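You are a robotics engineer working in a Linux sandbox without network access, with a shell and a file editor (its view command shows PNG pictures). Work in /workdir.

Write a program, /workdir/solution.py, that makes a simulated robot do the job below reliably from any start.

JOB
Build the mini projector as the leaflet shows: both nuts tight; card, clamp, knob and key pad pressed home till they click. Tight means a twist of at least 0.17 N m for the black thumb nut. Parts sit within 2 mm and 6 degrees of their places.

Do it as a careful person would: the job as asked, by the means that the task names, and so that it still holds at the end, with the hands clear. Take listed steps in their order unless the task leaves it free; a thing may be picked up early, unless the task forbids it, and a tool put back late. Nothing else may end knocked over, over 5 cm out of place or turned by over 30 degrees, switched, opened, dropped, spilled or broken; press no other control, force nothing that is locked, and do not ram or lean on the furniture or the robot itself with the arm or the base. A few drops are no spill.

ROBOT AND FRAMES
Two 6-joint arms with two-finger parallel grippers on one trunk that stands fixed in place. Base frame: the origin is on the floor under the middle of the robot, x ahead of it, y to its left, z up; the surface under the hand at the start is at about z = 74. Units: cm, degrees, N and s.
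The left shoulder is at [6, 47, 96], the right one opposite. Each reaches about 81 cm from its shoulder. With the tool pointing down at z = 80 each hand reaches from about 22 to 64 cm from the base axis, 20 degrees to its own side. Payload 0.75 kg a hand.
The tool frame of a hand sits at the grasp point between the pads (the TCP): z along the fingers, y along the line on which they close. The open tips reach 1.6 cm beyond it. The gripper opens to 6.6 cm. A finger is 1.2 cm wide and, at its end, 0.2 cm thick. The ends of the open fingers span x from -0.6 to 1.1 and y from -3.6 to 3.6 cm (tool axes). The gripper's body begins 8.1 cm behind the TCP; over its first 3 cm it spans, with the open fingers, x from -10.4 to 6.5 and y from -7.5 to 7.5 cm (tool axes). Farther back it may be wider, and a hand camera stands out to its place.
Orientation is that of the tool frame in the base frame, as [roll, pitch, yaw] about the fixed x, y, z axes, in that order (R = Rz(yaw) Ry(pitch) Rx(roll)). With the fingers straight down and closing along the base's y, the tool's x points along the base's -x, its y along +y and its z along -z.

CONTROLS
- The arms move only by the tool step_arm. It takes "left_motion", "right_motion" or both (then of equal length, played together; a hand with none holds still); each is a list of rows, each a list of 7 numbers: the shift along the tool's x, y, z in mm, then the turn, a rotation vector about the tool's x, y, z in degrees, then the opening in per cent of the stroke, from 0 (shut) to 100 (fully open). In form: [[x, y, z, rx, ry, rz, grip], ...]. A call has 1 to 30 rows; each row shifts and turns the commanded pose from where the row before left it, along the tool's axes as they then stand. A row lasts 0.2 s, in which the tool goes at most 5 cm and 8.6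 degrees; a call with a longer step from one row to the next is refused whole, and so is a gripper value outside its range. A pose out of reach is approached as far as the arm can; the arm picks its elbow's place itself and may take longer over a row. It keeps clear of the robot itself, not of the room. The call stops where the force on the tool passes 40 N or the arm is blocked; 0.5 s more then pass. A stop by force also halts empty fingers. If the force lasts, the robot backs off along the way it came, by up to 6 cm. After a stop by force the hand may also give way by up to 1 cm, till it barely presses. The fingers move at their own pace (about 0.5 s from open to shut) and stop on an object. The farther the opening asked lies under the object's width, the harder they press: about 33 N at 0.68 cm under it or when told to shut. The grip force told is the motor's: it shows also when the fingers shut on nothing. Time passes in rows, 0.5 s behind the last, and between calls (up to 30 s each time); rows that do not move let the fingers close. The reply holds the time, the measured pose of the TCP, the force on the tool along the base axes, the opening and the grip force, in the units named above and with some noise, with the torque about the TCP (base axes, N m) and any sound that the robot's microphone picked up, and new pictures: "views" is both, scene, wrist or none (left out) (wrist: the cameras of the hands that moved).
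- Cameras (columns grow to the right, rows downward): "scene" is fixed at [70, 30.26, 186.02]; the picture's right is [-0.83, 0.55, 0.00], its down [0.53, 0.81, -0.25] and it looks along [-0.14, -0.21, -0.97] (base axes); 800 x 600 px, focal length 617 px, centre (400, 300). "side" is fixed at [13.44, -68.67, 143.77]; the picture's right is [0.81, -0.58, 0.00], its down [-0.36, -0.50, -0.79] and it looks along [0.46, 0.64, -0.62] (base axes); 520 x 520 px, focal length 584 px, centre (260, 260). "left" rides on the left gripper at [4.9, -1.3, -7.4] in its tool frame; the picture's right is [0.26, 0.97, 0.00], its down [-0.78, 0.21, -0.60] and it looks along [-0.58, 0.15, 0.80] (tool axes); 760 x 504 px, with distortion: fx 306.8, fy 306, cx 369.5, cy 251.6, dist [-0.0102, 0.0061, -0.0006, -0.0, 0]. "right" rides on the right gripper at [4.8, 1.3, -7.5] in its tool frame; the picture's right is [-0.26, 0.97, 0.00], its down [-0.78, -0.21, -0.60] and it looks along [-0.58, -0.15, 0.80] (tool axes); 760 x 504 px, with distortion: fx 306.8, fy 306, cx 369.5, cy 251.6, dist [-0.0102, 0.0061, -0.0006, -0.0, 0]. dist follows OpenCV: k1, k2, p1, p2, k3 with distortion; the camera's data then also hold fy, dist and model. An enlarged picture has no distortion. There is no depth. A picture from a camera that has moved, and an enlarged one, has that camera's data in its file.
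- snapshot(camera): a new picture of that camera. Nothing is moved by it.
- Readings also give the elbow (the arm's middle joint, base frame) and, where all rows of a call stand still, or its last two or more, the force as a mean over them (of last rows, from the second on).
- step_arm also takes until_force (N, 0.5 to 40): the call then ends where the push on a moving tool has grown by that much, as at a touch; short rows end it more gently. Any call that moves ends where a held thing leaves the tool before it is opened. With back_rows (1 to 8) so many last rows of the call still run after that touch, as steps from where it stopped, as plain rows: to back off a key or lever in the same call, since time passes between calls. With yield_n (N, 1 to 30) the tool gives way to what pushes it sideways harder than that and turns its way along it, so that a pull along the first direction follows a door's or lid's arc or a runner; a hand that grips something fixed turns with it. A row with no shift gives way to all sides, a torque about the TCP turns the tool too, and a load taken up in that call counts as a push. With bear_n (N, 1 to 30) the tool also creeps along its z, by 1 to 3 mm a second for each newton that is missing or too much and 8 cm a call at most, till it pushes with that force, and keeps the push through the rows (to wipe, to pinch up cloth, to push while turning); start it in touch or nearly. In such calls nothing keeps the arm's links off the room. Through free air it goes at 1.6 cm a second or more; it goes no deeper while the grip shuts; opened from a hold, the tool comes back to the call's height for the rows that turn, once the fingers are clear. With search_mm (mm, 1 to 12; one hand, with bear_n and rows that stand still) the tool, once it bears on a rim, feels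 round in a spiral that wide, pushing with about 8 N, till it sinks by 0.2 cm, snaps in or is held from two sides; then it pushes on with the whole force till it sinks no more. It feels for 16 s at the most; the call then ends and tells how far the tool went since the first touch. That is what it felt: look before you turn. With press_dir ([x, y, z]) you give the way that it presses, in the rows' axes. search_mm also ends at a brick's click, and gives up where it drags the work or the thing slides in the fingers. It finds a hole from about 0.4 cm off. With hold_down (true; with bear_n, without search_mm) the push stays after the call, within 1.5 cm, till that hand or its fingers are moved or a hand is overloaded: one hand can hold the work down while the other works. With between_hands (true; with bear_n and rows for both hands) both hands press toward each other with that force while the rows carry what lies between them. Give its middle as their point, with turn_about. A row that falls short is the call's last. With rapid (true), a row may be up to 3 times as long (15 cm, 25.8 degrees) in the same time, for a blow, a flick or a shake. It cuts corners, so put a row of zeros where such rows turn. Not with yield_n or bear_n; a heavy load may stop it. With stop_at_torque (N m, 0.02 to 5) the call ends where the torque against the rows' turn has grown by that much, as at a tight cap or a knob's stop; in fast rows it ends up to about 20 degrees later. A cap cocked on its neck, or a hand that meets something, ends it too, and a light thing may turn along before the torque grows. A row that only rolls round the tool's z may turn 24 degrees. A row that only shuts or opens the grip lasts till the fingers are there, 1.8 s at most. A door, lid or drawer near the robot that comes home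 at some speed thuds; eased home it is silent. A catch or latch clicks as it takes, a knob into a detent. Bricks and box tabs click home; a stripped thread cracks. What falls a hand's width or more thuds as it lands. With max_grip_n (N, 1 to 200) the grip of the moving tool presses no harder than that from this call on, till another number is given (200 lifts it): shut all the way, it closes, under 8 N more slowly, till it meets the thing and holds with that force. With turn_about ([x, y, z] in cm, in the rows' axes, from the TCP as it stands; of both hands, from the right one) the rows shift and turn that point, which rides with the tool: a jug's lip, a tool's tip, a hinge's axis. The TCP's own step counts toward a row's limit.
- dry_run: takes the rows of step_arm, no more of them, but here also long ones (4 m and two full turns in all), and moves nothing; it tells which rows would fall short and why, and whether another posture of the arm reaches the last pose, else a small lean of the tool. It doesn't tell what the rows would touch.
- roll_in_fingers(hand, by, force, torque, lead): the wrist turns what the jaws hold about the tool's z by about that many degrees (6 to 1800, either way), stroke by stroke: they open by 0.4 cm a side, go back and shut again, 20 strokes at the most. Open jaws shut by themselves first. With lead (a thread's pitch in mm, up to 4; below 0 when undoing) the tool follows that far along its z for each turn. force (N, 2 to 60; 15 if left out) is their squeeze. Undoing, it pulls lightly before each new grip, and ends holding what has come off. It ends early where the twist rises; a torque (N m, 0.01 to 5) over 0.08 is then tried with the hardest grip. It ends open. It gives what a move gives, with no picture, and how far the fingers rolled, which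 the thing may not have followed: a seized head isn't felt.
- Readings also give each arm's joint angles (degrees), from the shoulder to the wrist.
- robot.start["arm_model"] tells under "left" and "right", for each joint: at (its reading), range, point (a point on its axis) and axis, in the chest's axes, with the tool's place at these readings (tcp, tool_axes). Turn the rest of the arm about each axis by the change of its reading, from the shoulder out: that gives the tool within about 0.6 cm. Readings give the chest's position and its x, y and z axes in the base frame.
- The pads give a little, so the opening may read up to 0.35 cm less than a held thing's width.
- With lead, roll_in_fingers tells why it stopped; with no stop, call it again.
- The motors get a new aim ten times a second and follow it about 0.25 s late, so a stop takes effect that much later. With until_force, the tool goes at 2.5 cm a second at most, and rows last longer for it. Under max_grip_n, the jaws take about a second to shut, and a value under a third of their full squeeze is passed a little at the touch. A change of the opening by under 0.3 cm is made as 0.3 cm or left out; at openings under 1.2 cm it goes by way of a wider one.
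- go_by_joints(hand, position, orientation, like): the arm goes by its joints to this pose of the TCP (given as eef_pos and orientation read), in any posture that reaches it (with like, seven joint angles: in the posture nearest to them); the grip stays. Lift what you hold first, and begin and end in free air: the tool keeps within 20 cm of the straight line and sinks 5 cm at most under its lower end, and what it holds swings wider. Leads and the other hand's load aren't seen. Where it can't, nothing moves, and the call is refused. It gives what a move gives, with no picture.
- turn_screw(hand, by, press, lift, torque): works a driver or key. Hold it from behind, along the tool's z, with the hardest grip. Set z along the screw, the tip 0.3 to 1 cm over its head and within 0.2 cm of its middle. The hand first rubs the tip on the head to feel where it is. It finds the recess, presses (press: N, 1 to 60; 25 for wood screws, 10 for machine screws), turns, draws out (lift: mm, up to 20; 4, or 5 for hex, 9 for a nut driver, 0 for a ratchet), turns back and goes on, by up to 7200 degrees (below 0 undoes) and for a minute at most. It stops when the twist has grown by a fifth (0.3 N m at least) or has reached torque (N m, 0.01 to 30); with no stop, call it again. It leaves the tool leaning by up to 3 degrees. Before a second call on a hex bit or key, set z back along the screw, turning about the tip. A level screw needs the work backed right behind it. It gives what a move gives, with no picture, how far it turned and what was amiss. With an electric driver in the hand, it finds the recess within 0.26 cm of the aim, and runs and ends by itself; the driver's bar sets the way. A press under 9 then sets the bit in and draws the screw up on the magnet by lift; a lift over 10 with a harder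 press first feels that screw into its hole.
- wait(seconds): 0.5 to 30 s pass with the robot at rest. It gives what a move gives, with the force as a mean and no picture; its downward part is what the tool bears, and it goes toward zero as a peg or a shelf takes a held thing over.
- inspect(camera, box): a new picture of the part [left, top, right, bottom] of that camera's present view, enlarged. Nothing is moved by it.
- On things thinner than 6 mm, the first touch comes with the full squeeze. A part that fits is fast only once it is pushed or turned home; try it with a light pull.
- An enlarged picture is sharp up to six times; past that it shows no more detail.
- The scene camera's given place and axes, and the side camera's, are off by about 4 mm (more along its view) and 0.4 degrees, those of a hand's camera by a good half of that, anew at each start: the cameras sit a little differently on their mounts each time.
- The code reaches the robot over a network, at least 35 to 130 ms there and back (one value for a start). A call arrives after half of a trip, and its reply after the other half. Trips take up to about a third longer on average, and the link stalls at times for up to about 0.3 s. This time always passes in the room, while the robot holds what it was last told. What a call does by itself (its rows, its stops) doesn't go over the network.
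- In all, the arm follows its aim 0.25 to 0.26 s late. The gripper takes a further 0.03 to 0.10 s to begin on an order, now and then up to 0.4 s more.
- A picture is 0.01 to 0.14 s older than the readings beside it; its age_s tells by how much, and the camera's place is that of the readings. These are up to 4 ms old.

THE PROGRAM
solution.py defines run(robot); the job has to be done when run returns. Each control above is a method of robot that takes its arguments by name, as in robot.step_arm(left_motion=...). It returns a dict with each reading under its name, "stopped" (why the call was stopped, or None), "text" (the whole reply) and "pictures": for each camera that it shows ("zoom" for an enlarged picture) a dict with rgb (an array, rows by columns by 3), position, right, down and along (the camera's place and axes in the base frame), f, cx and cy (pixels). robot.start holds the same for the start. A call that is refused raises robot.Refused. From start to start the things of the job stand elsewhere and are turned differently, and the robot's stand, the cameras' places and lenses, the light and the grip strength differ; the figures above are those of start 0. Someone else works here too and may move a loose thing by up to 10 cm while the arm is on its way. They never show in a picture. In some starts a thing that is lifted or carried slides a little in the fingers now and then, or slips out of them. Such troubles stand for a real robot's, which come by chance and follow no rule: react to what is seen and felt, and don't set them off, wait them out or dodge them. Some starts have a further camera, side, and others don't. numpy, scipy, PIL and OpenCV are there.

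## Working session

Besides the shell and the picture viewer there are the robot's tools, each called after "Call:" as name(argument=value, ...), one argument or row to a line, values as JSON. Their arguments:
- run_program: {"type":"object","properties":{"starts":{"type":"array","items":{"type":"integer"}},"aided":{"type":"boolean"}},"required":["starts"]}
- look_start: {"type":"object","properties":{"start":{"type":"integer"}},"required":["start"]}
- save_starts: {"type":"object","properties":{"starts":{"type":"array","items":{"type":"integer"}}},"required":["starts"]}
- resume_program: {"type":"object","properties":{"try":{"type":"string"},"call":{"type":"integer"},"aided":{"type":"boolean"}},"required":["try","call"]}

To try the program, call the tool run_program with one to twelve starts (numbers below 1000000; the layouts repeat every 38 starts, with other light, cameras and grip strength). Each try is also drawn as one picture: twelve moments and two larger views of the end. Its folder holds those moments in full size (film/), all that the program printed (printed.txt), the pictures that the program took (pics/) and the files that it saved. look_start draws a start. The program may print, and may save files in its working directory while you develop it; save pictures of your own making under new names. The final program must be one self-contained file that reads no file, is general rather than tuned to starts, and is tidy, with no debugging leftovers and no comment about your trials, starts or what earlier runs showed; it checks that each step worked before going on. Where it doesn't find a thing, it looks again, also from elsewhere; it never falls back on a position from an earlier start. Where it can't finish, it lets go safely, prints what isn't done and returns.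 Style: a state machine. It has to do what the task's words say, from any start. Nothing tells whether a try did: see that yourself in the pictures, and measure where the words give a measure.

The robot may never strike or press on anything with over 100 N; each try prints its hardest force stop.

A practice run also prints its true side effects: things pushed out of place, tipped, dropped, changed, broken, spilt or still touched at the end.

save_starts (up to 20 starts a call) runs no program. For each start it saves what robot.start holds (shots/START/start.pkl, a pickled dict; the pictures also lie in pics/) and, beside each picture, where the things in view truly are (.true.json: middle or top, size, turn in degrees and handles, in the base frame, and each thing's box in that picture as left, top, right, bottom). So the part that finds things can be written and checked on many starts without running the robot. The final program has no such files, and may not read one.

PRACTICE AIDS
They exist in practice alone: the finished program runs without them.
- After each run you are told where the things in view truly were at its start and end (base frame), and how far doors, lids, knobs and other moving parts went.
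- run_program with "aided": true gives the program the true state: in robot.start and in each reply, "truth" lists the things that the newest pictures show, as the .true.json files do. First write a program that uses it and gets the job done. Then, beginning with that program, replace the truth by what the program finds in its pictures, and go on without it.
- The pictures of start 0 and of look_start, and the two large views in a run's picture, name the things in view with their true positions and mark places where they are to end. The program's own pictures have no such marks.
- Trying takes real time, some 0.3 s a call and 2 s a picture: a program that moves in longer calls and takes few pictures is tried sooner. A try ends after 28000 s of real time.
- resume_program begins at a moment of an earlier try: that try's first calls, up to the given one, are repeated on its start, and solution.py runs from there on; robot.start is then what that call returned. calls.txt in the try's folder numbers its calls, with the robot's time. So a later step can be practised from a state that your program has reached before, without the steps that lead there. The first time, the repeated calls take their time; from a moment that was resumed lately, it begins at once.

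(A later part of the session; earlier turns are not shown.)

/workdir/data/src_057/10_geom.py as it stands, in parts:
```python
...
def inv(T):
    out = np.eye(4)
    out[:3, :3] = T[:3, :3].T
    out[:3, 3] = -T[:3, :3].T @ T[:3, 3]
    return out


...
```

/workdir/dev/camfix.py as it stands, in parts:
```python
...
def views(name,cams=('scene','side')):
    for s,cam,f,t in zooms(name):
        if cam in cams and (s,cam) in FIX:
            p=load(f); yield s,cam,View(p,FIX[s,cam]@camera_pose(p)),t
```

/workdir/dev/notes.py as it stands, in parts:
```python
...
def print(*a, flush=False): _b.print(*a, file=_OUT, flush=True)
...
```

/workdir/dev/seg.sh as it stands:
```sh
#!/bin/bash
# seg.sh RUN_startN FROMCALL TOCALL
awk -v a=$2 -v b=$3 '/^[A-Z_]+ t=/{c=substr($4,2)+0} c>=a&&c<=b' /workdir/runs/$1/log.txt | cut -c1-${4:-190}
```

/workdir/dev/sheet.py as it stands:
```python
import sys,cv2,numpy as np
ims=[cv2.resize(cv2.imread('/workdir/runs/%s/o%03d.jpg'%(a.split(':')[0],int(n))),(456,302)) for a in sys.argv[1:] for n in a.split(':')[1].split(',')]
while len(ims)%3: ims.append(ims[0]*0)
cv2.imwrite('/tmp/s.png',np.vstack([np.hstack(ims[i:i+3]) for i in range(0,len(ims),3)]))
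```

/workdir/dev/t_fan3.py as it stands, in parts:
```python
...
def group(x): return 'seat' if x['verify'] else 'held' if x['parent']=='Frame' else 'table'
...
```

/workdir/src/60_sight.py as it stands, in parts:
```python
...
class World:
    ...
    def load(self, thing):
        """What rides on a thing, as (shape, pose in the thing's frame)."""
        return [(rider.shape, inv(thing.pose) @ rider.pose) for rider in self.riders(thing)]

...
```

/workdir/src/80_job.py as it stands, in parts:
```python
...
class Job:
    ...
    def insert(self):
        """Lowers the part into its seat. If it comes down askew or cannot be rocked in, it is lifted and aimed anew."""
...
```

```bash
cd /workdir && python - <<'E'
import glob,re
n=0
for f in sorted(glob.glob('runs/0[4-6]*_start*/log.txt')):
    cur=None; seq=[]
    for l in open(f):
        m=re.match(r'   plan (\w+)',l)
        if m: cur=m.group(1); 
        if cur=='lens':
            if m: seq.append('P'+l.split()[3]+l.split()[4].split('->')[0][4:]+'>'+l.split(')')[-1].strip())
            m2=re.match(r'   DOWN h ([\d.-]+) of [\d.]+ xy\[(.*?)\]',l)
            if m2: seq.append('D%s'%m2.group(1))
            m2=re.match(r'   ROCK(\d) h [\d.-]+ -> ([\d.-]+)',l)
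            if m2: seq.append('R%s:%s'%m2.groups())
            m2=re.match(r'   see #\d+ lens [\d.]+ d=\[(.*?)\] \[(.*?)\]',l)
            if m2 and seq and seq[-1][0] in 'DR': seq.append('s(%s|%.0f)'%(m2.group(1).split()[2],max(abs(float(x)) for x in m2.group(2).split())))
            if l.startswith(('insert:','verify:')): seq.append('!'+l[:6])
            if 'SEATED' in l: seq.append(l.split('lens')[-1].strip())
    if seq: print(f.split('/')[1][:3]+f.split('/')[1][9:],' '.join(seq)[:170])
E
```

```text
04076 Pw3.012>12 D0.58 s(-1.0|1) [0.9 0.5 0.2]
04077 Pw3.523>12 D0.77 s(-0.2|0) [-0.1 -0.3 0.2]
04078 Pw3.025>25 Pw3.012>12 D0.81 s(0.1|0) [0.0 -0.1 0.2]
04079 Pw3.512>12 D0.78 s(-0.3|0) [-0.0 -0.1 0.2]
04080 Pw3.00>0 D0.91 R0:-0.08 s(1.9|2) [-0.8 0.0 0.2]
04081 Pw3.00>0 Pw3.012>12 D0.90 R0:-0.02 s(0.4|0) [-0.2 0.9 0.2]
04082 Pw3.041>23 D0.63 s(-0.4|1) [0.8 -0.1 0.2]
04083 Pw3.00>0 D0.69 R0:0.62 R1:0.49 R2:0.47 s(2.7|4) R1:0.61 R2:0.58 !verify Pw3.513>12 D0.84 R0:0.19 s(4.1|10) !insert Pw3.513>22 D0.79 R0:-0.26 s(7.6|18) !insert Pw3.523>40 
04084 Pw3.020>0 D0.80 s(-0.1|0) [-0.8 -0.7 0.2]
04085 Pw3.00>20 D0.81 R0:0.05 s(-0.3|1) [0.0 1.0 0.2]
04086 Pw3.012>12 D0.91 R0:0.65 R1:0.41 R1:0.09 s(5.8|14) !insert Pw3.012>1 D1.24 R0:0.63 R0:0.60 R1:0.54 R2:-0.12 s(3.3|8) [1.0 0.9 0.2]
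04087 Pw3.00>0 Pw3.00>0 Pw3.00>0 D0.84 R0:0.46 R1:-0.00 s(0.8|2) [-0.2 -0.1 0.2]
042100 Pw3.01>0 D0.38 s(0.1|0) [0.2 -0.1 0.2]
04289 Pw3.537>37 Pw3.00>0 D0.69 R0:0.62 R1:0.04 s(1.4|7) [0.2 -0.1 0.2]
04290 Pw3.512>12 D0.58 R0:0.15 s(2.9|6) R1:-0.05 [0.6 -0.9 0.2]
04291 Pw3.012>12 D0.27 s(-0.0|0) [-0.8 -1.1 0.2]
04292 Pw3.012>12 D0.73 R0:0.72 R1:0.54 R1:0.08 s(2.2|4) R1:0.03 [0.9 0.1 0.2]
04293 Pw3.00>0 D0.58 R0:0.17 s(2.2|4) R1:0.08 !verify Pw3.57>0 D0.33 s(-0.5|1) [0.9 0.1 0.2]
04294 Pw3.040>0 D0.65 R0:0.46 R0:0.34 R1:0.20 s(6.0|9) !insert Pw3.00>10 D0.30 s(-0.1|0) [-0.6 0.3 0.2]
04295 Pw3.023>12 D0.29 R0:0.01 s(0.3|0) [0.1 0.1 0.2]
04296 Pw3.00>0 D0.67 R0:-0.02 s(-0.3|1) [0.4 -0.3 0.2]
04297 Pw3.00>0 Pw3.51>0 D0.38 s(-0.5|0) [0.2 -0.4 0.2]
04298 Pw3.512>12 D0.41 s(-0.0|0) [0.8 -0.2 0.2]
04299 Pw3.020>0 D0.28 s(-0.4|1) [0.3 -0.6 0.2]
044101 Pw3.545>12 Pw3.012>12 D0.24 s(0.1|0) [0.4 -0.2 0.2]
044102 Pw3.040>0 D0.29 s(0.0|0) [0.3 0.8 0.2]
044103 Pw3.510>0 D0.30 s(0.0|0) [0.0 -0.1 0.2]
044104 Pw3.023>12 D0.22 s(0.1|0) [-0.5 0.1 0.2]
044105 Pw3.00>0 D0.35 s(0.1|0) [0.9 0.5 0.2]
044106 Pw3.523>12 D0.30 s(-0.1|0) [-0.5 0.6 0.2]
044107 Pw3.025>25 D0.12 s(0.1|0) [0.4 -1.9 0.2]
044108 Pw3.00>0 D0.38 R0:-0.08 s(0.1|0) [-0.4 -1.4 0.2]
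044109 Pw3.00>0 Pw3.00>0 D0.25 s(0.1|0) [-0.8 -0.7 0.2]
044110 Pw3.00>0 D0.30 s(0.1|0) [-0.9 -0.5 0.2]
044111 Pw3.523>12 D0.28 s(-1.2|1) [1.3 -1.5 0.2]
044112 Pw3.01>0 D0.31 R0:0.25 R1:-0.03 s(2.0|7) [0.0 0.3 0.2]
04639 Pw3.526>25 Pw3.00>0
048115 Pw3.525>0 Pw3.00>0 D0.38 s(0.1|0) [-1.0 -1.3 0.2]
04839 Pw3.525>0 Pw3.00>0 D0.67 R0:0.22 R0:0.13 s(2.2|4) R1:0.08 [-0.9 -0.3 0.2]
04847 Pw3.00>20 D0.38 s(-0.1|0) [0.9 0.5 0.2]
04853 Pw3.012>12 D0.59 R0:0.57 R1:0.54 R2:-0.18 s(0.7|2) [-0.3 -0.1 0.2]
050213 Pw3.020>0 D0.41 s(-0.1|1) [0.0 0.3 0.2]
050214 Pw3.51>0 D0.27 s(-0.4|0) [0.2 -0.1 0.2]
050215 Pw3.545>0 Pw3.00>0 D0.33 s(0.1|0) [0.0 -0.1 0.2]
050216 Pw3.020>20 Pw3.00>0 D0.29 s(-0.0|0) [-0.1 0.6 0.2]
050217 Pw3.50>0 D0.65 R0:-0.06 s(0.1|1) [0.0 -0.1 0.2]
050218 Pw3.023>12 D0.31 s(-0.0|0) [0.4 -0.3 0.2]
050219 Pw3.00>0 D0.31 s(-0.5|0) [0.6 0.4 0.2]
050220 Pw3.525>0 Pw3.00>0 D0.17 s(-0.4|1) [-0.2 -0.1 0.2]
050221 Pw3.025>25 D0.75 R0:0.75 R1:0.71 R2:0.34 R2:-0.25 s(6.2|12) !insert Pw3.025>13 D0.30 s(-0.1|0) [-0.3 -0.6 0.2]
050222 Pw3.00>0 D0.63 R0:0.46 R0:0.29 R0:0.24 R1:0.15 s(3.9|7) !insert Pw3.01>10 D0.27 s(-0.2|0) [0.1 0.5 0.2]
050223 Pw3.025>25 D0.30 s(-0.3|0) [0.5 0.4 0.2]
050224 Pw3.50>0 D0.38 s(0.0|0) [-0.2 0.9 0.2]
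051220 Pw3.525>0 Pw3.00>0 D0.69 R0:0.24 R0:-0.05 s(0.1|0) [0.5 -0.1 0.2]
053220 Pw3.525>0 Pw3.00>0 D0.35 s(-0.0|1) [0.0 -0.1 0.2]
053224 Pw3.00>0 D0.25 s(-0.0|0) [0.2 -0.4 0.2]
054225 Pw3.023>12 D0.28 s(-0.3|0) [1.6 0.7 0.2]
054226 Pw3.00>0 D0.52 R0:0.41 R1:-0.33 s(5.4|8) !insert Pw3.03>11 D0.59 R0:-0.12 s(1.2|2) [0.4 -0.2 0.2]
054227 Pw3.523>12 D0.39 s(-0.6|1) [-0.3 -0.6 0.2]
054228 Pw3.012>12 D0.16 s(-0.1|0) [0.2 -0.6 0.2]
054229 Pw3.525>0 Pw3.00>0 D0.58 R0:0.47 R1:-0.12 s(3.5|6) [-0.1 0.7 0.2]
054230 Pw3.025>25 Pw3.025>25 D0.69 R0:-0.12 s(0.1|0) [0.0 -0.1 0.2]
054231 Pw3.512>12 D0.28 s(-0.3|1) [-1.0 -1.1 0.2]
054232 Pw3.00>0 D0.36 s(-0.4|1) [0.9 0.5 0.2]
054233 Pw3.00>0 Pw3.012>12 D0.20 s(0.2|0) [-0.2 -0.1 0.2]
054234 Pw3.041>23 D0.19 s(0.1|0) [-0.3 -1.1 0.2]
054235 Pw3.00>0 D0.80 R0:0.19 s(0.2|0) [0.0 -0.1 0.2]
054236 Pw3.020>0 D0.20 s(-0.1|0) [-1.0 0.3 0.2]
056237 Pw3.012>12 D0.40 s(0.2|0) [0.0 1.0 0.2]
056238 Pw3.012>12 D0.69 R0:0.01 s(0.2|0) [-0.1 0.3 0.2]
064300 Pw3.00>0 D0.27 s(-0.1|0) [1.0 -0.1 0.2]
064305 Pw3.523>12 D0.33 s(-0.3|0) [0.8 -0.3 0.2]
064306 Pw3.025>25 Pw3.025>25 D0.78 R0:0.45 R0:0.21 s(6.5|15) !insert Pw3.025>10 D0.45 R0:0.20 s(1.7|3) [-2.0 -1.1 3.2] OFF
064310 Pw3.041>23 D0.28 R0:0.13 s(1.3|2) R1:-0.00 [0.0 -0.1 0.2]
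064318 Pw3.512>12 D0.31 s(0.0|0) [-0.1 0.3 0.2]
064325 Pw3.00>0 Pw3.514>12 D0.60 R0:-0.09 s(0.7|4) [1.5 -1.3 1.2]
064331 Pw3.50>0 D0.27 s(-0.2|0) [0.0 -0.1 0.2]
064356 Pw3.511>12 D0.57 R0:0.19 s(4.3|8) !insert Pw3.512>3 D0.27 s(0.0|0) [-0.1 0.3 0.2]
064367 Pw3.545>0 Pw3.00>0 D0.28 s(-0.4|0) [0.0 -1.1 0.2]
064372 Pw3.032>25 D0.39 R0:0.20 s(1.0|1) [1.0 -1.1 3.2] OFF
064374 Pw3.00>0 D0.64 R0:0.47 R0:-0.05 s(2.9|6) [0.9 0.5 0.2]
064381 Pw3.523>12 D0.29 s(-0.4|1) [0.8 -0.3 0.2]
```

```bash
cd /workdir && dev/seg.sh 064_start318 640 800 150 | grep -v "^   servo" | grep -v "^   see.*projector" | grep -v "fingers 0" | head -120
```

```text
RELEASE t=1147 cpu=137 c640
CHOOSE t=1151 cpu=137 c642
EXAMINE t=1151 cpu=137 c642
   RIVALS #225 nut r0:0.49 r1:0.34 r2:0.26 r0:0.22 [47.8 -20.0 74.4] | tilt 1 true 0 [42.3, -9.8, 80.6]
   RIVALS #226 nut r0:0.47 r1:0.31 r2:0.20 r0:0.19 [47.8 -20.0 74.4] | tilt 2 true 0 [42.3, -9.8, 80.6]
CHOOSE t=1160 cpu=144 c646
   plan nut right w2.2 lean0->(29,5)0
APPROACH t=1160 cpu=144 c646
   see #227 nut 0.47 d=[0.1 0.1 -0.8] [-0.6 -1.1 -2.7] err [55 -102 -61]
   turns nut [0.00]
GRASP t=1167 cpu=144 c649
   see #228 nut 0.52 d=[-0.1 0.3 -0.9] [-1.4 -0.8 0.9] err [55 -102 -61]
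   grip 2.08 of 2.20 f=31.0
LIFT t=1174 cpu=144 c654
CARRY t=1176 cpu=144 c655
   see #229 nut 0.28 d=[-1.0 1.5 -2.5] [0.7 -1.1 -0.2] err [-133 146 50]
INSERT t=1180 cpu=145 c657
   see #231 nut 0.34 d=[0.6 -0.6 0.9] [-1.5 0.8 0.1] err [-126 143 27]
   DOWN h 0.86 of 1.00 xy[-3.1 0.6] F[1 -1 9] RIM
   ROCK0 h 0.86 -> 0.86 xy[-1.9 0.7] F[1 -1 6] 
   ROCK1 h 0.86 -> 0.84 xy[-1.3 0.8] F[1 -0 10] 
   ROCK2 h 0.84 -> 0.22 xy[-1.2 2.7] F[-0 0 8] 
   see #233 nut 0.36 d=[-0.2 1.1 0.9] [3.7 0.3 -0.5] err [-130 141 4]
RELEASE t=1197 cpu=145 c666
SCREW t=1198 cpu=145 c667
screw: the nut is not tight yet
RECOVER t=1206 cpu=145 c674
CHOOSE t=1208 cpu=145 c676
SURVEY t=1208 cpu=146 c676
   enter projector 0.54 [35.4 -2.8] -80
CHOOSE t=1220 cpu=147 c680
SCREW t=1220 cpu=147 c680
   see #236 nut 0.10 d=[2.3 4.4 -1.8] [-2.0 1.7 -0.0] err [-128 146 2]
   see #237 nut 0.11 d=[2.3 4.4 -2.1] [-1.4 1.4 -0.1] err [-128 146 2]
screw: the nut does not show on its stud
RECOVER t=1235 cpu=147 c684
CHOOSE t=1238 cpu=147 c686
SURVEY t=1238 cpu=147 c686
   RIVALS #238 nut r2:0.13 r2:0.10 r2:0.10 r2:0.09 [27.8 6.3 75.2] | tilt 96 true 0 [42.3, -9.8, 80.6]
   see #240 cradle 0.54 d=[-0.7 0.6 2.5] [-0.3 -0.1 0.0] 
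   RIVALS #241 nut r2:0.17 r2:0.15 r1:0.15 r2:0.14 [29.2 -9.1 80.6] | tilt 84 true 0 [42.3, -9.8, 80.6]
   see #242 stand 0.73 d=[-0.8 0.8 1.2] [0.0 0.2 0.1] 
   RIVALS #243 nut r2:0.13 r2:0.10 r2:0.08 r1:0.06 [25.1 22.0 75.4] | tilt 81 true 0 [42.3, -9.8, 80.6]
   see #244 rack 0.53 d=[-1.1 0.1 0.7] [-0.0 -0.1 0.1] 
   RIVALS #245 nut r2:0.13 [62.2 19.4 75.0] | tilt 105 true 0 [42.3, -9.8, 80.6]
   see #246 cradle 0.65 d=[0.0 -0.1 -0.5] [0.1 -0.2 0.0] 
   RIVALS #247 nut r2:0.07 r2:0.04 r2:0.04 r2:0.04 [34.0 -19.9 76.9] | tilt 100 true 0 [42.3, -9.8, 80.6]
CHOOSE t=1250 cpu=167 c695
EXAMINE t=1250 cpu=167 c695
   RIVALS #249 nut r2:0.49 r2:0.34 r2:0.30 r2:0.17 [29.3 -9.9 80.5] | tilt 108 true 0 [42.3, -9.8, 80.6]
   RIVALS #251 nut r2:0.28 r2:0.19 r2:0.17 r2:0.14 [29.7 -9.7 79.8] | tilt 109 true 0 [42.3, -9.8, 80.6]
CHOOSE t=1286 cpu=175 c700
   plan nut right w2.2 lean9->(48,-27)12 + right w2.2 lean57->(48,-28)40
APPROACH t=1286 cpu=180 c700
   see #253 nut 0.26 d=[-4.0 0.1 0.1] [-0.8 0.5 -0.0] err [-130 1 -8]
GRASP t=1301 cpu=180 c703
   see #255 nut 0.23 d=[0.2 -0.7 -2.4] [-0.6 -7.7 0.3] err [-129 -0 -11]
   grip 1.28 of 2.20 f=0.0
grasp: the fingers did not close on the nut
RECOVER t=1307 cpu=181 c708
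CHOOSE t=1311 cpu=181 c711
   plan nut right w2.2 lean13->(48,-27)12 + right w2.2 lean61->(48,-28)40
APPROACH t=1311 cpu=186 c711
   see #257 nut 0.22 d=[-0.7 1.6 0.8] [0.3 -0.1 0.2] err [-129 2 -10]
GRASP t=1324 cpu=186 c715
   see #259 nut 0.22 d=[0.3 0.4 -0.3] [0.9 -1.7 -0.0] err [-129 1 -10]
   grip 1.28 of 2.20 f=0.0
grasp: the fingers did not close on the nut
RECOVER t=1331 cpu=186 c720
CHOOSE t=1335 cpu=186 c723
   plan nut right w2.2 lean6->(48,-27)25 + right w2.2 lean62->(48,-28)40
APPROACH t=1335 cpu=192 c723
   see #261 nut 0.37 d=[2.1 0.9 0.5] [0.2 3.2 0.1] err [-127 2 -10]
GRASP t=1349 cpu=192 c727
   see #263 nut 0.34 d=[-1.9 0.3 2.6] [-0.5 -2.6 -0.6] err [-129 2 -7]
   grip 1.28 of 2.20 f=0.0
grasp: the fingers did not close on the nut
RECOVER t=1356 cpu=192 c732
CHOOSE t=1360 cpu=192 c735
   plan nut left w2.2 lean23->(40,29)0 + left w2.2 lean60->(32,12)40
APPROACH t=1373 cpu=198 c737
   see #265 nut 0.08 d=[1.5 -0.7 -4.3] [-5.7 -0.4 -2.3] err [-126 1 -14]
   see #266 nut 0.31 d=[-2.3 -1.5 -5.5] [-1.4 -0.1 1.7] err [-130 0 -15]
GRASP t=1384 cpu=199 c741
   see #268 nut 0.41 d=[2.8 0.4 -4.9] [0.4 0.5 0.8] err [-128 1 -19]
grasp: the nut has moved
RECOVER t=1386 cpu=199 c743
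CHOOSE t=1390 cpu=199 c746
   plan nut right w2.2~ lean22->(48,-19)0
APPROACH t=1409 cpu=206 c749
   see #270 nut 0.32 d=[-1.4 0.1 2.4] [0.5 -0.8 0.2] err [-128 1 -17]
GRASP t=1417 cpu=207 c753
   see #272 nut 0.33 d=[-0.7 1.4 -0.4] [1.6 0.5 1.8] err [-128 2 -20]
   grip 1.52 of 2.20 f=7.1
grasp: the fingers did not close on the nut
RECOVER t=1425 cpu=207 c759
CHOOSE t=1429 cpu=207 c762
   plan nut left w2.2~ lean22->(39,16)0
APPROACH t=1444 cpu=214 c764
   see #274 nut 0.28 d=[1.1 -0.2 0.3] [0.4 0.2 -2.3] err [-127 2 -19]
GRASP t=1455 cpu=214 c768
   see #276 nut 0.36 d=[-0.1 -0.5 0.1] [0.3 0.6 -0.3] err [-126 2 -20]
   grip 1.56 of 2.20 f=7.5
grasp: the fingers did not close on the nut
RECOVER t=1462 cpu=215 c773
CHOOSE t=1466 cpu=215 c776
   plan nut right w2.2~ lean9->(48,-19)12
APPROACH t=1485 cpu=223 c779
   see #278 nut 0.31 d=[2.0 1.4 0.8] [0.9 -2.6 -2.4] err [-124 5 -20]
GRASP t=1493 cpu=223 c783
   see #280 nut 0.31 d=[1.6 0.2 -2.4] [-0.4 -4.4 -0.9] err [-123 5 -21]
   TEXT c787 stopped in row 4 (right hand): the force on the tool changed by as much as was asked; the commanded pose now lies on the row's line, as f
grasp: the right arm stopped in row 4 (right hand): the force on the tool changed by as much as was asked; the commanded pose now lies on the row's li
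RECOVER t=1499 cpu=223 c787
CHOOSE t=1503 cpu=223 c790
choose: no way to take the nut
RECOVER t=1503 cpu=235 c790
CHOOSE t=1517 cpu=235 c792
EXAMINE t=1517 cpu=236 c792
   RIVALS #282 nut r2:0.50 r2:0.42 r2:0.36 r2:0.29 [29.3 -9.3 80.4] | tilt 71 true 0 [42.3, -9.8, 80.6]
```

```bash
cd /workdir && python - <<'E'
import glob,re
n=0
for f in sorted(glob.glob('runs/0[4-6]*_start*/log.txt')):
    cur=None; seq=[]
    for l in open(f):
        m=re.match(r'   plan (\w+)',l)
        if m: cur=m.group(1); 
        if cur=='nut':
            if m: seq.append('P'+l.split()[2][0]+l.split()[4].split('->')[0][4:]+'>'+l.split(')')[-1].strip())
            m2=re.match(r'   DOWN h ([\d.-]+) of [\d.]+ xy\[(.*?)\]',l)
            if m2: seq.append('D%s'%m2.group(1))
            m2=re.match(r'   ROCK(\d) h [\d.-]+ -> ([\d.-]+)',l)
            if m2: seq.append('R%s:%s'%m2.groups())
            m2=re.match(r'   see #\d+ nut [\d.]+ d=\[(.*?)\] \[(.*?)\]',l)
            if m2 and seq and seq[-1][0] in 'DR': seq.append('s(%s|%.0f)'%(m2.group(1).split()[2],max(abs(float(x)) for x in m2.group(2).split()[:2])))
            if l.startswith(('insert:','verify:','screw:')): seq.append('!'+l[:6])
            if 'SEATED' in l: seq.append('OK')
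    if seq: print(f.split('/')[1][:3]+f.split('/')[1][9:],' '.join(seq)[:190])
E
```

```text
04076 Pl0>0 Pr0>0 D0.86 R0:0.41 s(-0.9|2) OK Pl0>0 D0.94 R0:0.48 s(-0.6|3) OK
04077 Pl25>25 Pl0>0 D0.57 s(-0.4|1) OK Pr12>0 Pl0>0 D0.85 R0:0.36 s(0.4|4) OK
04078 Pl0>0 D0.76 R0:0.43 s(0.1|5) !screw: OK Pr0>0 Pl0>0 D0.81 R0:0.46 s(-0.6|2) OK
04079 Pr0>0 Pl0>0 D0.92 R0:0.48 s(-0.8|2) !screw: OK Pr25>0 Pl0>0 D0.47 s(-0.7|2) OK
04080 Pr0>0 D0.72 R0:0.42 s(-0.9|2) OK Pr25>0 Pl25>0 Pl0>0 D0.46 s(-0.7|3) OK
04081 Pl37>0 Pl0>0 D0.71 R0:0.29 s(-0.5|2) !screw: OK Pr0>0 D0.58 s(-0.2|2) OK
04082 Pr0>0 D0.66 s(-0.0|2) OK Pr25>0 Pl25>0 Pl0>0 D0.68 R0:0.36 s(-1.1|1) OK
04083 Pr0>0 D0.81 R0:0.48 s(-0.3|2) OK Pl25>0 Pl0>0 D0.70 R0:0.39 s(-0.5|1) OK
04084 Pr0>0 Pr0>0 D0.40 s(-0.8|2) OK Pr12>0 Pl12>0 Pl0>0 D0.54 s(-0.4|2) OK
04085 Pr0>0 D0.48 s(-0.5|0) OK Pr0>0 Pl0>0 D0.55 s(-0.3|0) OK
04086 Pr0>0 Pr0>0 D0.73 R0:0.42 s(-0.2|2) OK Pr25>0 Pl25>0 Pl0>0 D0.45 s(-0.5|2) OK
04087 Pr0>0 D0.58 s(-0.3|1) OK Pr25>0 Pl0>0 D0.99 R0:0.97 R1:0.49 s(-0.3|1) OK
042100 Pr0>0 D0.70 R0:0.33 s(-1.0|2) OK Pr0>0 Pl25>0 Pl0>0 Pl5>0 Pl17>6 D0.66 s(0.6|1) OK
04289 Pr0>0 D0.65 s(-0.0|2) OK Pr38>0 Pl37>0 Pl0>0 Pl0>0 Pl0>0 Pl0>0 Pl0>0 Pl0>0 D0.47 s(-0.4|0) OK
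04290 Pr0>0 D0.80 R0:0.39 s(-0.0|1) OK Pr0>0 D0.84 R0:0.39 s(-0.3|2) !screw: OK
04291 Pl0>0 Pl0>0 Pr0>0 D0.61 s(-0.0|1) OK Pl0>0 D0.54 s(-0.7|1) OK
04292 Pr0>0 D0.45 s(0.2|1) OK Pr0>0 D0.83 R0:0.42 s(-0.4|0) OK
04293 Pr0>0 D0.55 s(-0.4|1) OK Pr0>1 D0.84 R0:0.74 R1:0.40 s(0.3|3) OK
04294 Pr0>0 Pr0>0 D0.86 R0:0.41 s(-0.2|2) OK Pr0>0 Pl12>0 Pl0>0 D0.84 R0:0.51 s(-0.4|3) OK
04295 Pr12>0 Pr0>0 D0.80 R0:0.48 s(-0.7|2) OK Pr25>0 Pl12>0 Pl0>0 D0.91 R0:0.91 R1:0.74 R1:0.35 s(0.4|3) OK
04296 Pr0>0 D0.55 s(-0.6|0) OK Pr25>0 Pl25>0 Pl0>0 D0.54 s(-0.4|1) OK
04298 Pl12>12 Pl12>12 Pr12>0 Pr0>0 D0.72 R0:0.33 s(0.9|2) OK Pl0>0 D0.43 s(-0.3|3) OK
04299 Pr0>0 D0.57 s(-0.7|1) OK Pl25>0 Pl0>0 D0.95 R0:0.43 s(0.0|4) OK
044101 Pr0>0 Pl0>0 D0.62 s(0.1|0) OK Pl25>1 Pl0>1 D0.82 R0:0.35 s(0.1|5) OK
044102 Pr0>0 D0.52 s(-0.3|1) OK Pr12>0 Pl0>0 D0.97 R0:0.95 R1:0.45 s(-0.5|2) OK
044103 Pr37>0 Pl37>0 Pl0>0 D0.74 R0:0.42 s(-0.9|2) OK Pr38>1 Pr0>1 D0.53 s(-0.7|1) OK
044104 Pr0>0 D0.70 R0:0.32 s(-0.6|2) OK Pr25>0 Pl25>0 Pl0>0 D0.65 s(-0.1|2) OK
044105 Pr0>0 D0.61 s(0.3|3) OK Pr0>0 D0.57 s(-0.3|1) OK
044106 Pr0>0 D0.68 R0:0.32 s(0.0|1) OK Pr0>0 D0.94 R0:0.70 R0:0.64 s(0.1|2) OK
044107 Pr0>0 D0.93 R0:0.93 R1:0.92 R2:0.34 s(0.5|2) OK Pl12>0 Pl0>0 D0.75 R0:0.41 s(-0.3|2) OK
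044108 Pr12>12 Pr12>12 Pr0>0 D0.90 R0:0.44 s(-0.8|1) OK Pl25>0 Pl0>0 D0.71 R0:0.37 s(-0.5|1) OK
044109 Pl0>0 Pl0>0 Pl0>0 D0.94 R0:0.43 s(-0.2|4) OK Pr0>0 Pl0>0 D0.35 s(-0.5|2) OK
044110 Pr0>0 D0.68 R0:0.36 s(-0.5|2) OK Pr25>0 Pl25>0 Pl0>0 D0.88 R0:0.51 s(-0.4|4) OK
044111 Pr0>0 D0.56 s(-0.3|2) OK Pr25>0 Pl25>0 Pl0>0 D0.85 R0:0.44 s(-0.1|3) OK
044112 Pr0>0 D0.62 s(-0.4|2) OK Pr12>0 Pl0>0 D0.52 s(-0.3|1) OK
046115 Pl38>38
04639 Pl25>25
04677 Pl25>25
048115 Pl25>25 Pl0>0 D0.58 s(-0.2|2) OK Pr12>0 Pl0>0 D0.75 R0:0.31 s(-0.5|2) OK
04839 Pl25>25 Pl0>0 D0.52 s(-0.4|2) OK Pr12>0 Pl0>0 D0.76 R0:0.45 s(0.3|1) OK
04847 Pr0>0 Pr0>0 D0.66 s(-0.8|1) !screw: OK Pr0>0 Pr0>0 Pl12>0 Pl0>0 D0.80 R0:0.46 s(-0.6|3) OK
04853 Pl0>0 Pl0>0 Pl0>0 D0.62 s(-0.4|1) OK Pr0>0 Pr0>0 D0.75 R0:0.37 s(0.2|1) OK
050213 Pr0>0 D0.51 s(-0.4|2) OK Pl25>0 Pl0>0 D0.93 R0:0.57 s(-0.2|2) OK
050214 Pr0>0 D0.63 s(-0.6|1) OK Pr25>0 Pl45>0 Pl0>0 D0.56 s(-0.9|1) OK
050215 Pl25>0 Pl0>0 D0.72 R0:0.39 s(-0.4|4) !screw: OK Pr0>0 Pl0>0 D0.74 R0:0.34 s(0.5|2) OK
050216 Pr0>0 D0.80 R0:0.46 s(-0.2|2) OK Pr12>0 Pl0>0 D0.97 R0:0.94 R1:0.44 s(-0.4|4) OK
050217 Pr37>0 Pl37>0 Pl0>0 D0.81 R0:0.39 s(-0.8|2) OK Pr38>1 Pr0>1 D0.60 s(-0.5|1) OK
050218 Pr0>0 D0.61 s(-0.6|1) OK Pr25>0 Pl25>0 Pl0>0 D0.99 R0:0.94 R1:0.88 R2:0.67 R2:0.60 s(-1.8|6) !screw: !screw: Pl38>40 Pl0>0 D1.00 R0:0.98 R1:0.46 s(0.1|1) OK
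050219 Pr0>0 D0.63 s(-0.0|1) OK Pr25>0 Pl25>0 Pl0>0 D0.71 R0:0.38 s(-0.3|2) OK
050220 Pr0>0 D0.66 s(-0.4|1) OK Pr25>0 Pl0>0 D0.97 R0:0.61 s(-1.5|2) OK
050221 Pr0>0 D0.67 R0:0.39 s(-0.6|2) OK Pl12>0 Pl0>0 D0.74 R0:0.41 s(-0.4|3) OK
050222 Pl25>25 Pl0>0 D0.53 s(-0.6|0) OK Pl0>0 D0.97 R0:0.50 s(-0.7|4) OK
050223 Pl0>0 Pl0>0 Pl0>0 Pl0>0 Pl0>0 D0.65 s(-0.6|1) OK Pr0>0 Pl0>0 D0.93 R0:0.95 R1:0.45 s(-0.7|3) OK
050224 Pr0>0 Pl25>0 Pl0>0 D0.87 R0:0.42 s(-0.3|2) !screw: OK Pr0>0 D0.59 s(-0.2|1) OK
053220 Pr0>0 D0.79 R0:0.25 s(-0.6|2) OK Pr0>0 D0.71 R0:0.32 s(0.0|3) OK
053224 Pr0>0 D0.71 R0:0.34 s(-0.5|2) OK Pr0>0 Pl25>0 Pl0>0 D1.02 R0:0.56 s(-1.0|4) OK
054225 Pr0>0 Pr0>0 D0.57 s(-0.5|1) OK Pr0>0 D0.81 R0:0.44 s(-0.0|1) OK
054226 Pr0>0 D0.78 R0:0.41 s(-0.2|2) !screw: OK Pl25>0 Pl0>0 D0.73 R0:0.42 s(-0.4|2) OK
054227 Pl0>0 Pl0>0 Pr0>0 D0.66 s(-0.9|1) OK Pl0>0 D0.76 R0:0.45 s(0.2|1) OK
054228 Pl0>0 Pr0>0 D0.71 R0:0.40 s(-1.0|2) OK Pl0>0 D0.77 R0:0.44 s(-1.2|2) OK
054229 Pl25>25 Pl0>0 D0.56 s(-0.2|2) OK Pr12>0 Pl0>0 D0.50 s(-0.1|1) OK
054230 Pl0>0 D0.81 R0:0.41 s(0.0|5) OK Pr0>0 Pl0>0 D0.59 s(-1.2|3) OK
054231 Pr0>0 Pl0>0 D0.87 R0:0.39 s(-0.6|1) OK Pr25>0 Pl0>0 D0.54 s(-0.6|1) OK
054232 Pr0>0 D0.75 R0:0.41 s(-0.8|2) OK Pr25>0 Pr37>41 Pr38>41 Pr38>41 Pr38>41 Pr37>41 Pr25>0 Pl25>0 Pl0>0 D0.58 s(-0.5|1) OK
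054233 Pl37>0 Pl0>0 D0.75 R0:0.40 s(-0.2|2) OK Pr0>0 Pr0>0 D0.56 s(-0.7|1) OK
054234 Pr0>0 D0.81 R0:0.43 s(-0.8|2) OK Pr25>0 Pl25>0 Pl0>0 D0.55 s(-0.6|1) OK
054235 Pr0>0 D0.51 s(-0.6|1) OK Pl25>0 Pl38>40 Pl25>41 Pl38>40 Pl25>0 Pl0>0 D0.84 R0:0.47 s(-0.3|3) OK
054236 Pr0>0 D0.78 R0:0.45 s(-1.0|2) OK Pr12>0 Pl12>0 Pl0>0 D0.70 R0:0.40 s(-0.4|1) OK
055232 Pr25>0 Pl25>0 Pl0>0 D0.53 s(-0.7|2) OK
056237 Pr0>0 D0.70 R0:0.39 s(-0.8|2) OK Pr0>0 Pl25>0 Pl0>0 D0.98 R0:0.50 s(-0.5|4) OK
056238 Pr0>0 D0.72 R0:0.45 s(-0.3|2) OK Pr25>0 Pl25>0 Pl0>0 D0.70 R0:0.37 s(-0.6|2) OK
064300 Pr0>0 D0.51 s(0.0|1) !screw: OK Pr25>0 Pl25>0 Pl0>0 D0.55 s(-0.8|1) OK
064305 Pl25>25 Pl0>0 D0.51 s(-0.2|2) OK Pr12>0 Pl0>0 D0.49 s(-0.7|2) OK
064306 Pl0>0 D0.70 R0:0.35 s(-0.1|2) OK Pr0>1 Pl0>1 D0.54 s(-0.4|1) OK
064310 Pr0>0 D0.75 R0:0.33 s(-0.6|2) OK Pr25>0 Pl25>0 Pl0>0 D0.51 s(-0.6|1) OK
064318 Pr0>0 D0.79 R0:0.38 s(-0.3|2) OK Pr0>0 D0.95 R0:0.91 R1:0.85 R2:0.61 s(0.3|9) !insert Pr2>0 Pr0>0 D0.86 R0:0.86 R1:0.84 R2:0.22 s(0.9|4) !screw: !screw: Pr9>40 Pr13>40 Pr6>40 Pl23>40 Pr22>0 
064325 Pr0>0 D0.51 s(-1.4|3) OK Pr25>0 Pl0>0 D0.61 s(-0.5|1) OK
064331 Pr25>0 Pl45>0 Pl0>0 D0.57 s(-0.4|2) OK Pr38>1 Pr38>1 Pr38>1 Pr0>1 D0.50 s(-1.1|3) OK
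064356 Pr0>0 D0.63 s(-0.4|2) OK Pr0>0 D0.92 R0:0.92 R1:0.92 R2:0.91 s(-0.5|2) D0.63 s(-0.4|1) OK
064367 Pl37>0 Pl0>0 D0.86 R0:0.37 s(0.2|5) OK Pr0>0 Pl12>0 Pl0>0 D0.43 s(-2.4|3) OK
064372 Pr0>0 D0.48 s(-0.3|1) OK Pr25>1 Pl0>1 D0.75 R0:0.74 R1:0.74 R2:0.69 s(0.1|2) !screw: !screw: Pr1>25 Pr11>12 Pr17>40
064374 Pr12>12 Pr12>12 Pr0>0 D0.60 s(-0.2|2) OK Pl25>0 Pl0>0 D1.00 R0:0.98 R1:0.97 R2:0.87 s(-0.1|3) D0.43 s(-0.1|1) OK
064381 Pl25>25 Pl0>0 D0.73 R0:0.39 s(-0.2|3) !screw: OK Pr12>0 Pl0>0 D0.55 s(-0.2|0) OK
```

```bash
cd /workdir && dev/seg.sh 064_start318 600 640 170 | head -70; dev/seg.sh 064_start318 654 674 200 | head -40; cd dev && python sheet.py 064_start318:229,230,231,232,233,234,235,236
```

```text
VERIFY t=1099 cpu=134 c610
   see #216 projector 0.58 d=[-1.0 -1.0 0.2] [0.1 -0.2 -0.8] 
   SEATED nut [-1.0 0.5 -1.0]
CHOOSE t=1099 cpu=134 c611
   plan nut right w2.2 lean0->(29,5)0
APPROACH t=1099 cpu=134 c611
   see #217 nut 0.44 d=[1.0 0.8 -0.9] [-0.0 0.2 3.0] err [-160 -165 -61]
   turns nut [0.00]
GRASP t=1105 cpu=134 c615
   servo [0.2 -0.2 0.6]
   see #218 nut 0.43 d=[0.2 0.0 -0.6] [0.2 0.2 -1.7] err [-160 -165 -61]
   servo [0.2 -0.4 0.3] [-0.1 0.1 0.5]
   grip 2.04 of 2.20 f=30.1
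LIFT t=1111 cpu=134 c620
CARRY t=1114 cpu=134 c621
   see #219 nut 0.52 d=[0.4 -0.5 -1.0] [0.6 1.5 0.4] err [-130 143 53]
   see #220 projector 0.55 d=[-2.6 -0.8 -0.6] [-0.1 -0.1 -0.1] 
INSERT t=1117 cpu=135 c623
   servo [-1.2 -0.4 -2.4]
   see #221 nut 0.42 d=[0.3 -0.2 -0.7] [-1.5 1.5 1.3] err [-125 141 25]
   see #222 projector 0.57 d=[-0.5 -0.2 -0.4] [-0.2 -0.2 -0.2] 
   servo [-0.4 2.3 8.0] [-1.7 2.1 4.1] [-3.3 0.9 -4.6]
   DOWN h 0.95 of 1.00 xy[-3.3 0.9] F[2 -2 9] RIM
   ROCK0 h 0.95 -> 0.91 xy[-1.8 1.6] F[1 -0 11] 
   ROCK1 h 0.91 -> 0.85 xy[-0.9 2.3] F[0 -3 10] 
   ROCK2 h 0.85 -> 0.61 xy[-0.9 2.4] F[0 -2 10] 
   see #223 nut 0.39 d=[0.6 -1.3 0.3] [8.7 4.9 -0.5] err [-129 139 7]
insert: the nut has turned in the fingers
RECOVER t=1135 cpu=135 c632
CHOOSE t=1138 cpu=135 c634
   plan nut right w2.2 lean2->(48,-20)12 + right w2.2 lean11->(29,5)0
CARRY t=1138 cpu=137 c634
   see #224 nut 0.53 d=[0.7 -0.2 -0.5] [-1.6 1.4 -1.2] err [57 -101 29]
SET_DOWN t=1142 cpu=137 c637
   servo [1.0 -2.1 -1.2] [0.3 -0.1 -0.3] [0.4 -0.1 -0.8]
RELEASE t=1147 cpu=137 c640
LIFT t=1174 cpu=144 c654
CARRY t=1176 cpu=144 c655
   see #229 nut 0.28 d=[-1.0 1.5 -2.5] [0.7 -1.1 -0.2] err [-133 146 50]
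   see #230 projector 0.78 d=[-1.0 -0.5 0.5] [0.0 0.2 -0.2] 
INSERT t=1180 cpu=145 c657
   servo [-0.6 -2.1 -3.2]
   see #231 nut 0.34 d=[0.6 -0.6 0.9] [-1.5 0.8 0.1] err [-126 143 27]
   see #232 projector 0.79 d=[-0.2 0.0 -0.2] [0.1 -0.2 -0.3] 
   servo [0.1 2.1 8.7] [-1.4 1.9 4.9] [-3.1 0.7 -3.7]
   DOWN h 0.86 of 1.00 xy[-3.1 0.6] F[1 -1 9] RIM
   ROCK0 h 0.86 -> 0.86 xy[-1.9 0.7] F[1 -1 6] 
   ROCK1 h 0.86 -> 0.84 xy[-1.3 0.8] F[1 -0 10] 
   ROCK2 h 0.84 -> 0.22 xy[-1.2 2.7] F[-0 0 8] 
   see #233 nut 0.36 d=[-0.2 1.1 0.9] [3.7 0.3 -0.5] err [-130 141 4]
RELEASE t=1197 cpu=145 c666
SCREW t=1198 cpu=145 c667
   see #234 projector 0.67 d=[-1.0 0.1 -0.5] [-0.2 -0.1 -0.4] 
screw: the nut is not tight yet
RECOVER t=1206 cpu=145 c674
```

View /tmp/s.png

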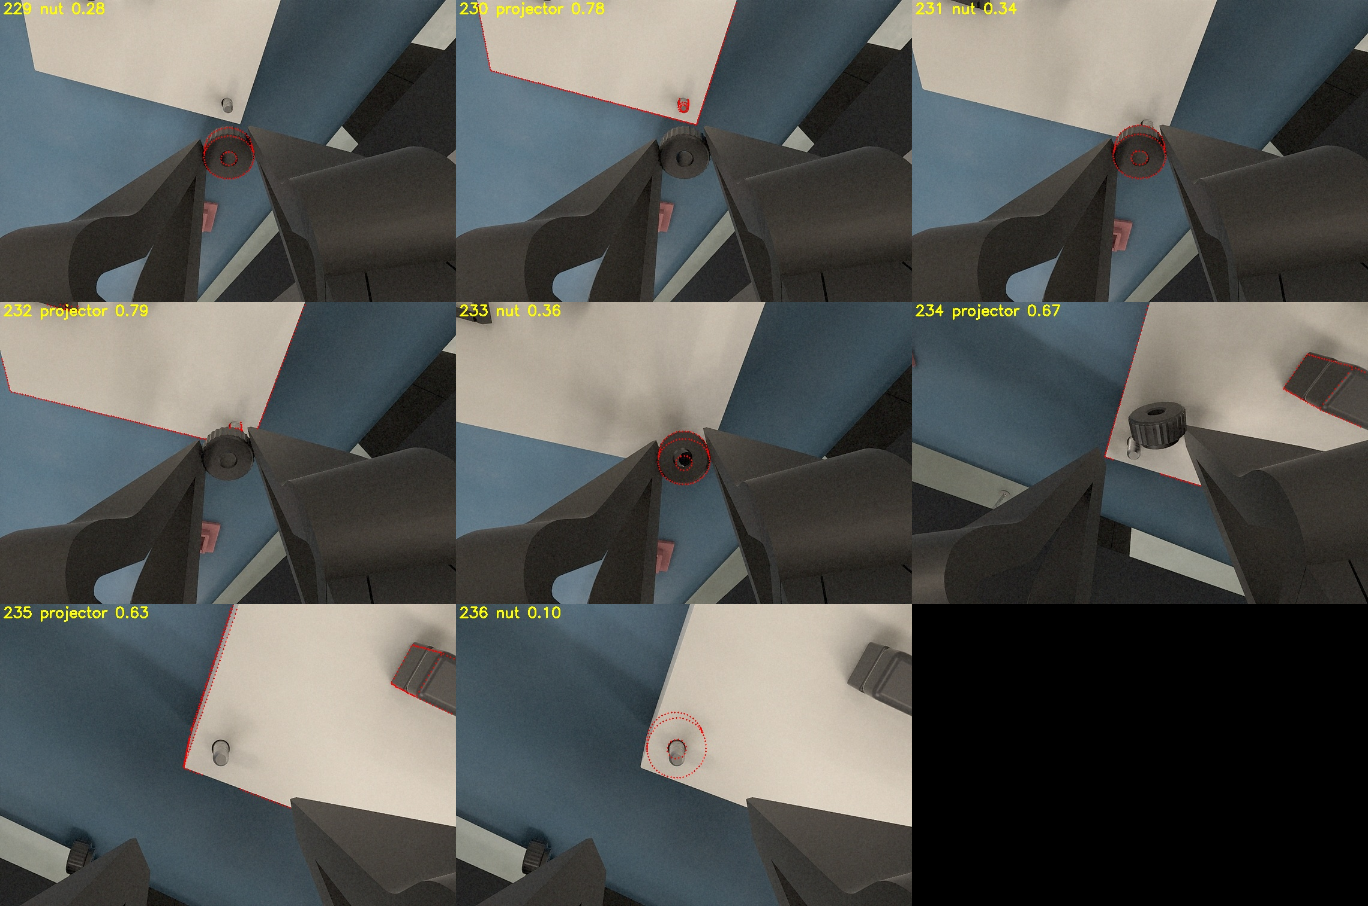

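```bash
cd /workdir && cat > dev/nutsheet.py <<'E'
# crops round the nut in the picture after the descent
import glob,re,sys,pickle,cv2,numpy as np
sys.path.insert(0,'/workdir/dev')
tiles=[]
for run in sys.argv[1:]:
    d='/workdir/runs/'+run; L=open(d+'/log.txt').read().split('\n'); V={v['n']:v for v in pickle.load(open(d+'/views.pkl','rb'))}
    last=None
    for i,l in enumerate(L):
        m=re.match(r'   (DOWN h |ROCK\d h [\d.-]+ -> )([\d.-]+)',l)
        if m: last=(i,l.split()[0],m.group(2))
        m=re.match(r'   see #(\d+) nut',l)
        if m and last and i-last[0]<=2:
            v=V[int(m.group(1))]; im=cv2.imdecode(v['jpg'],1)[...,::-1]
            p=np.linalg.inv(v['camera'])@v['fit']@np.array([0,0,.8,1]); uv=v['f']*p[:2]/p[2]+v['centre']; r=int(1.7*np.mean(v['f'])/p[2])
            c=cv2.getRectSubPix(np.ascontiguousarray(im),(2*r,2*r),tuple(map(float,uv))); c=cv2.resize(c,(260,260),interpolation=cv2.INTER_CUBIC); c=(255*(c/255.)**.55).astype(np.uint8)
            cv2.putText(c,'%s #%s %s %s'%(run[:3]+run[9:],m.group(1),last[1],last[2]),(2,14),0,.48,(0,255,255),1); tiles.append(c)
while len(tiles)%5: tiles.append(np.zeros_like(tiles[0]))
cv2.imwrite('/tmp/s.png',np.vstack([np.hstack(tiles[i:i+5]) for i in range(0,len(tiles),5)]))
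E
python dev/nutsheet.py 064_start318 064_start372 064_start356 064_start374 064_start367 064_start310 050_start218 064_start306
```

```text
(no output)
```

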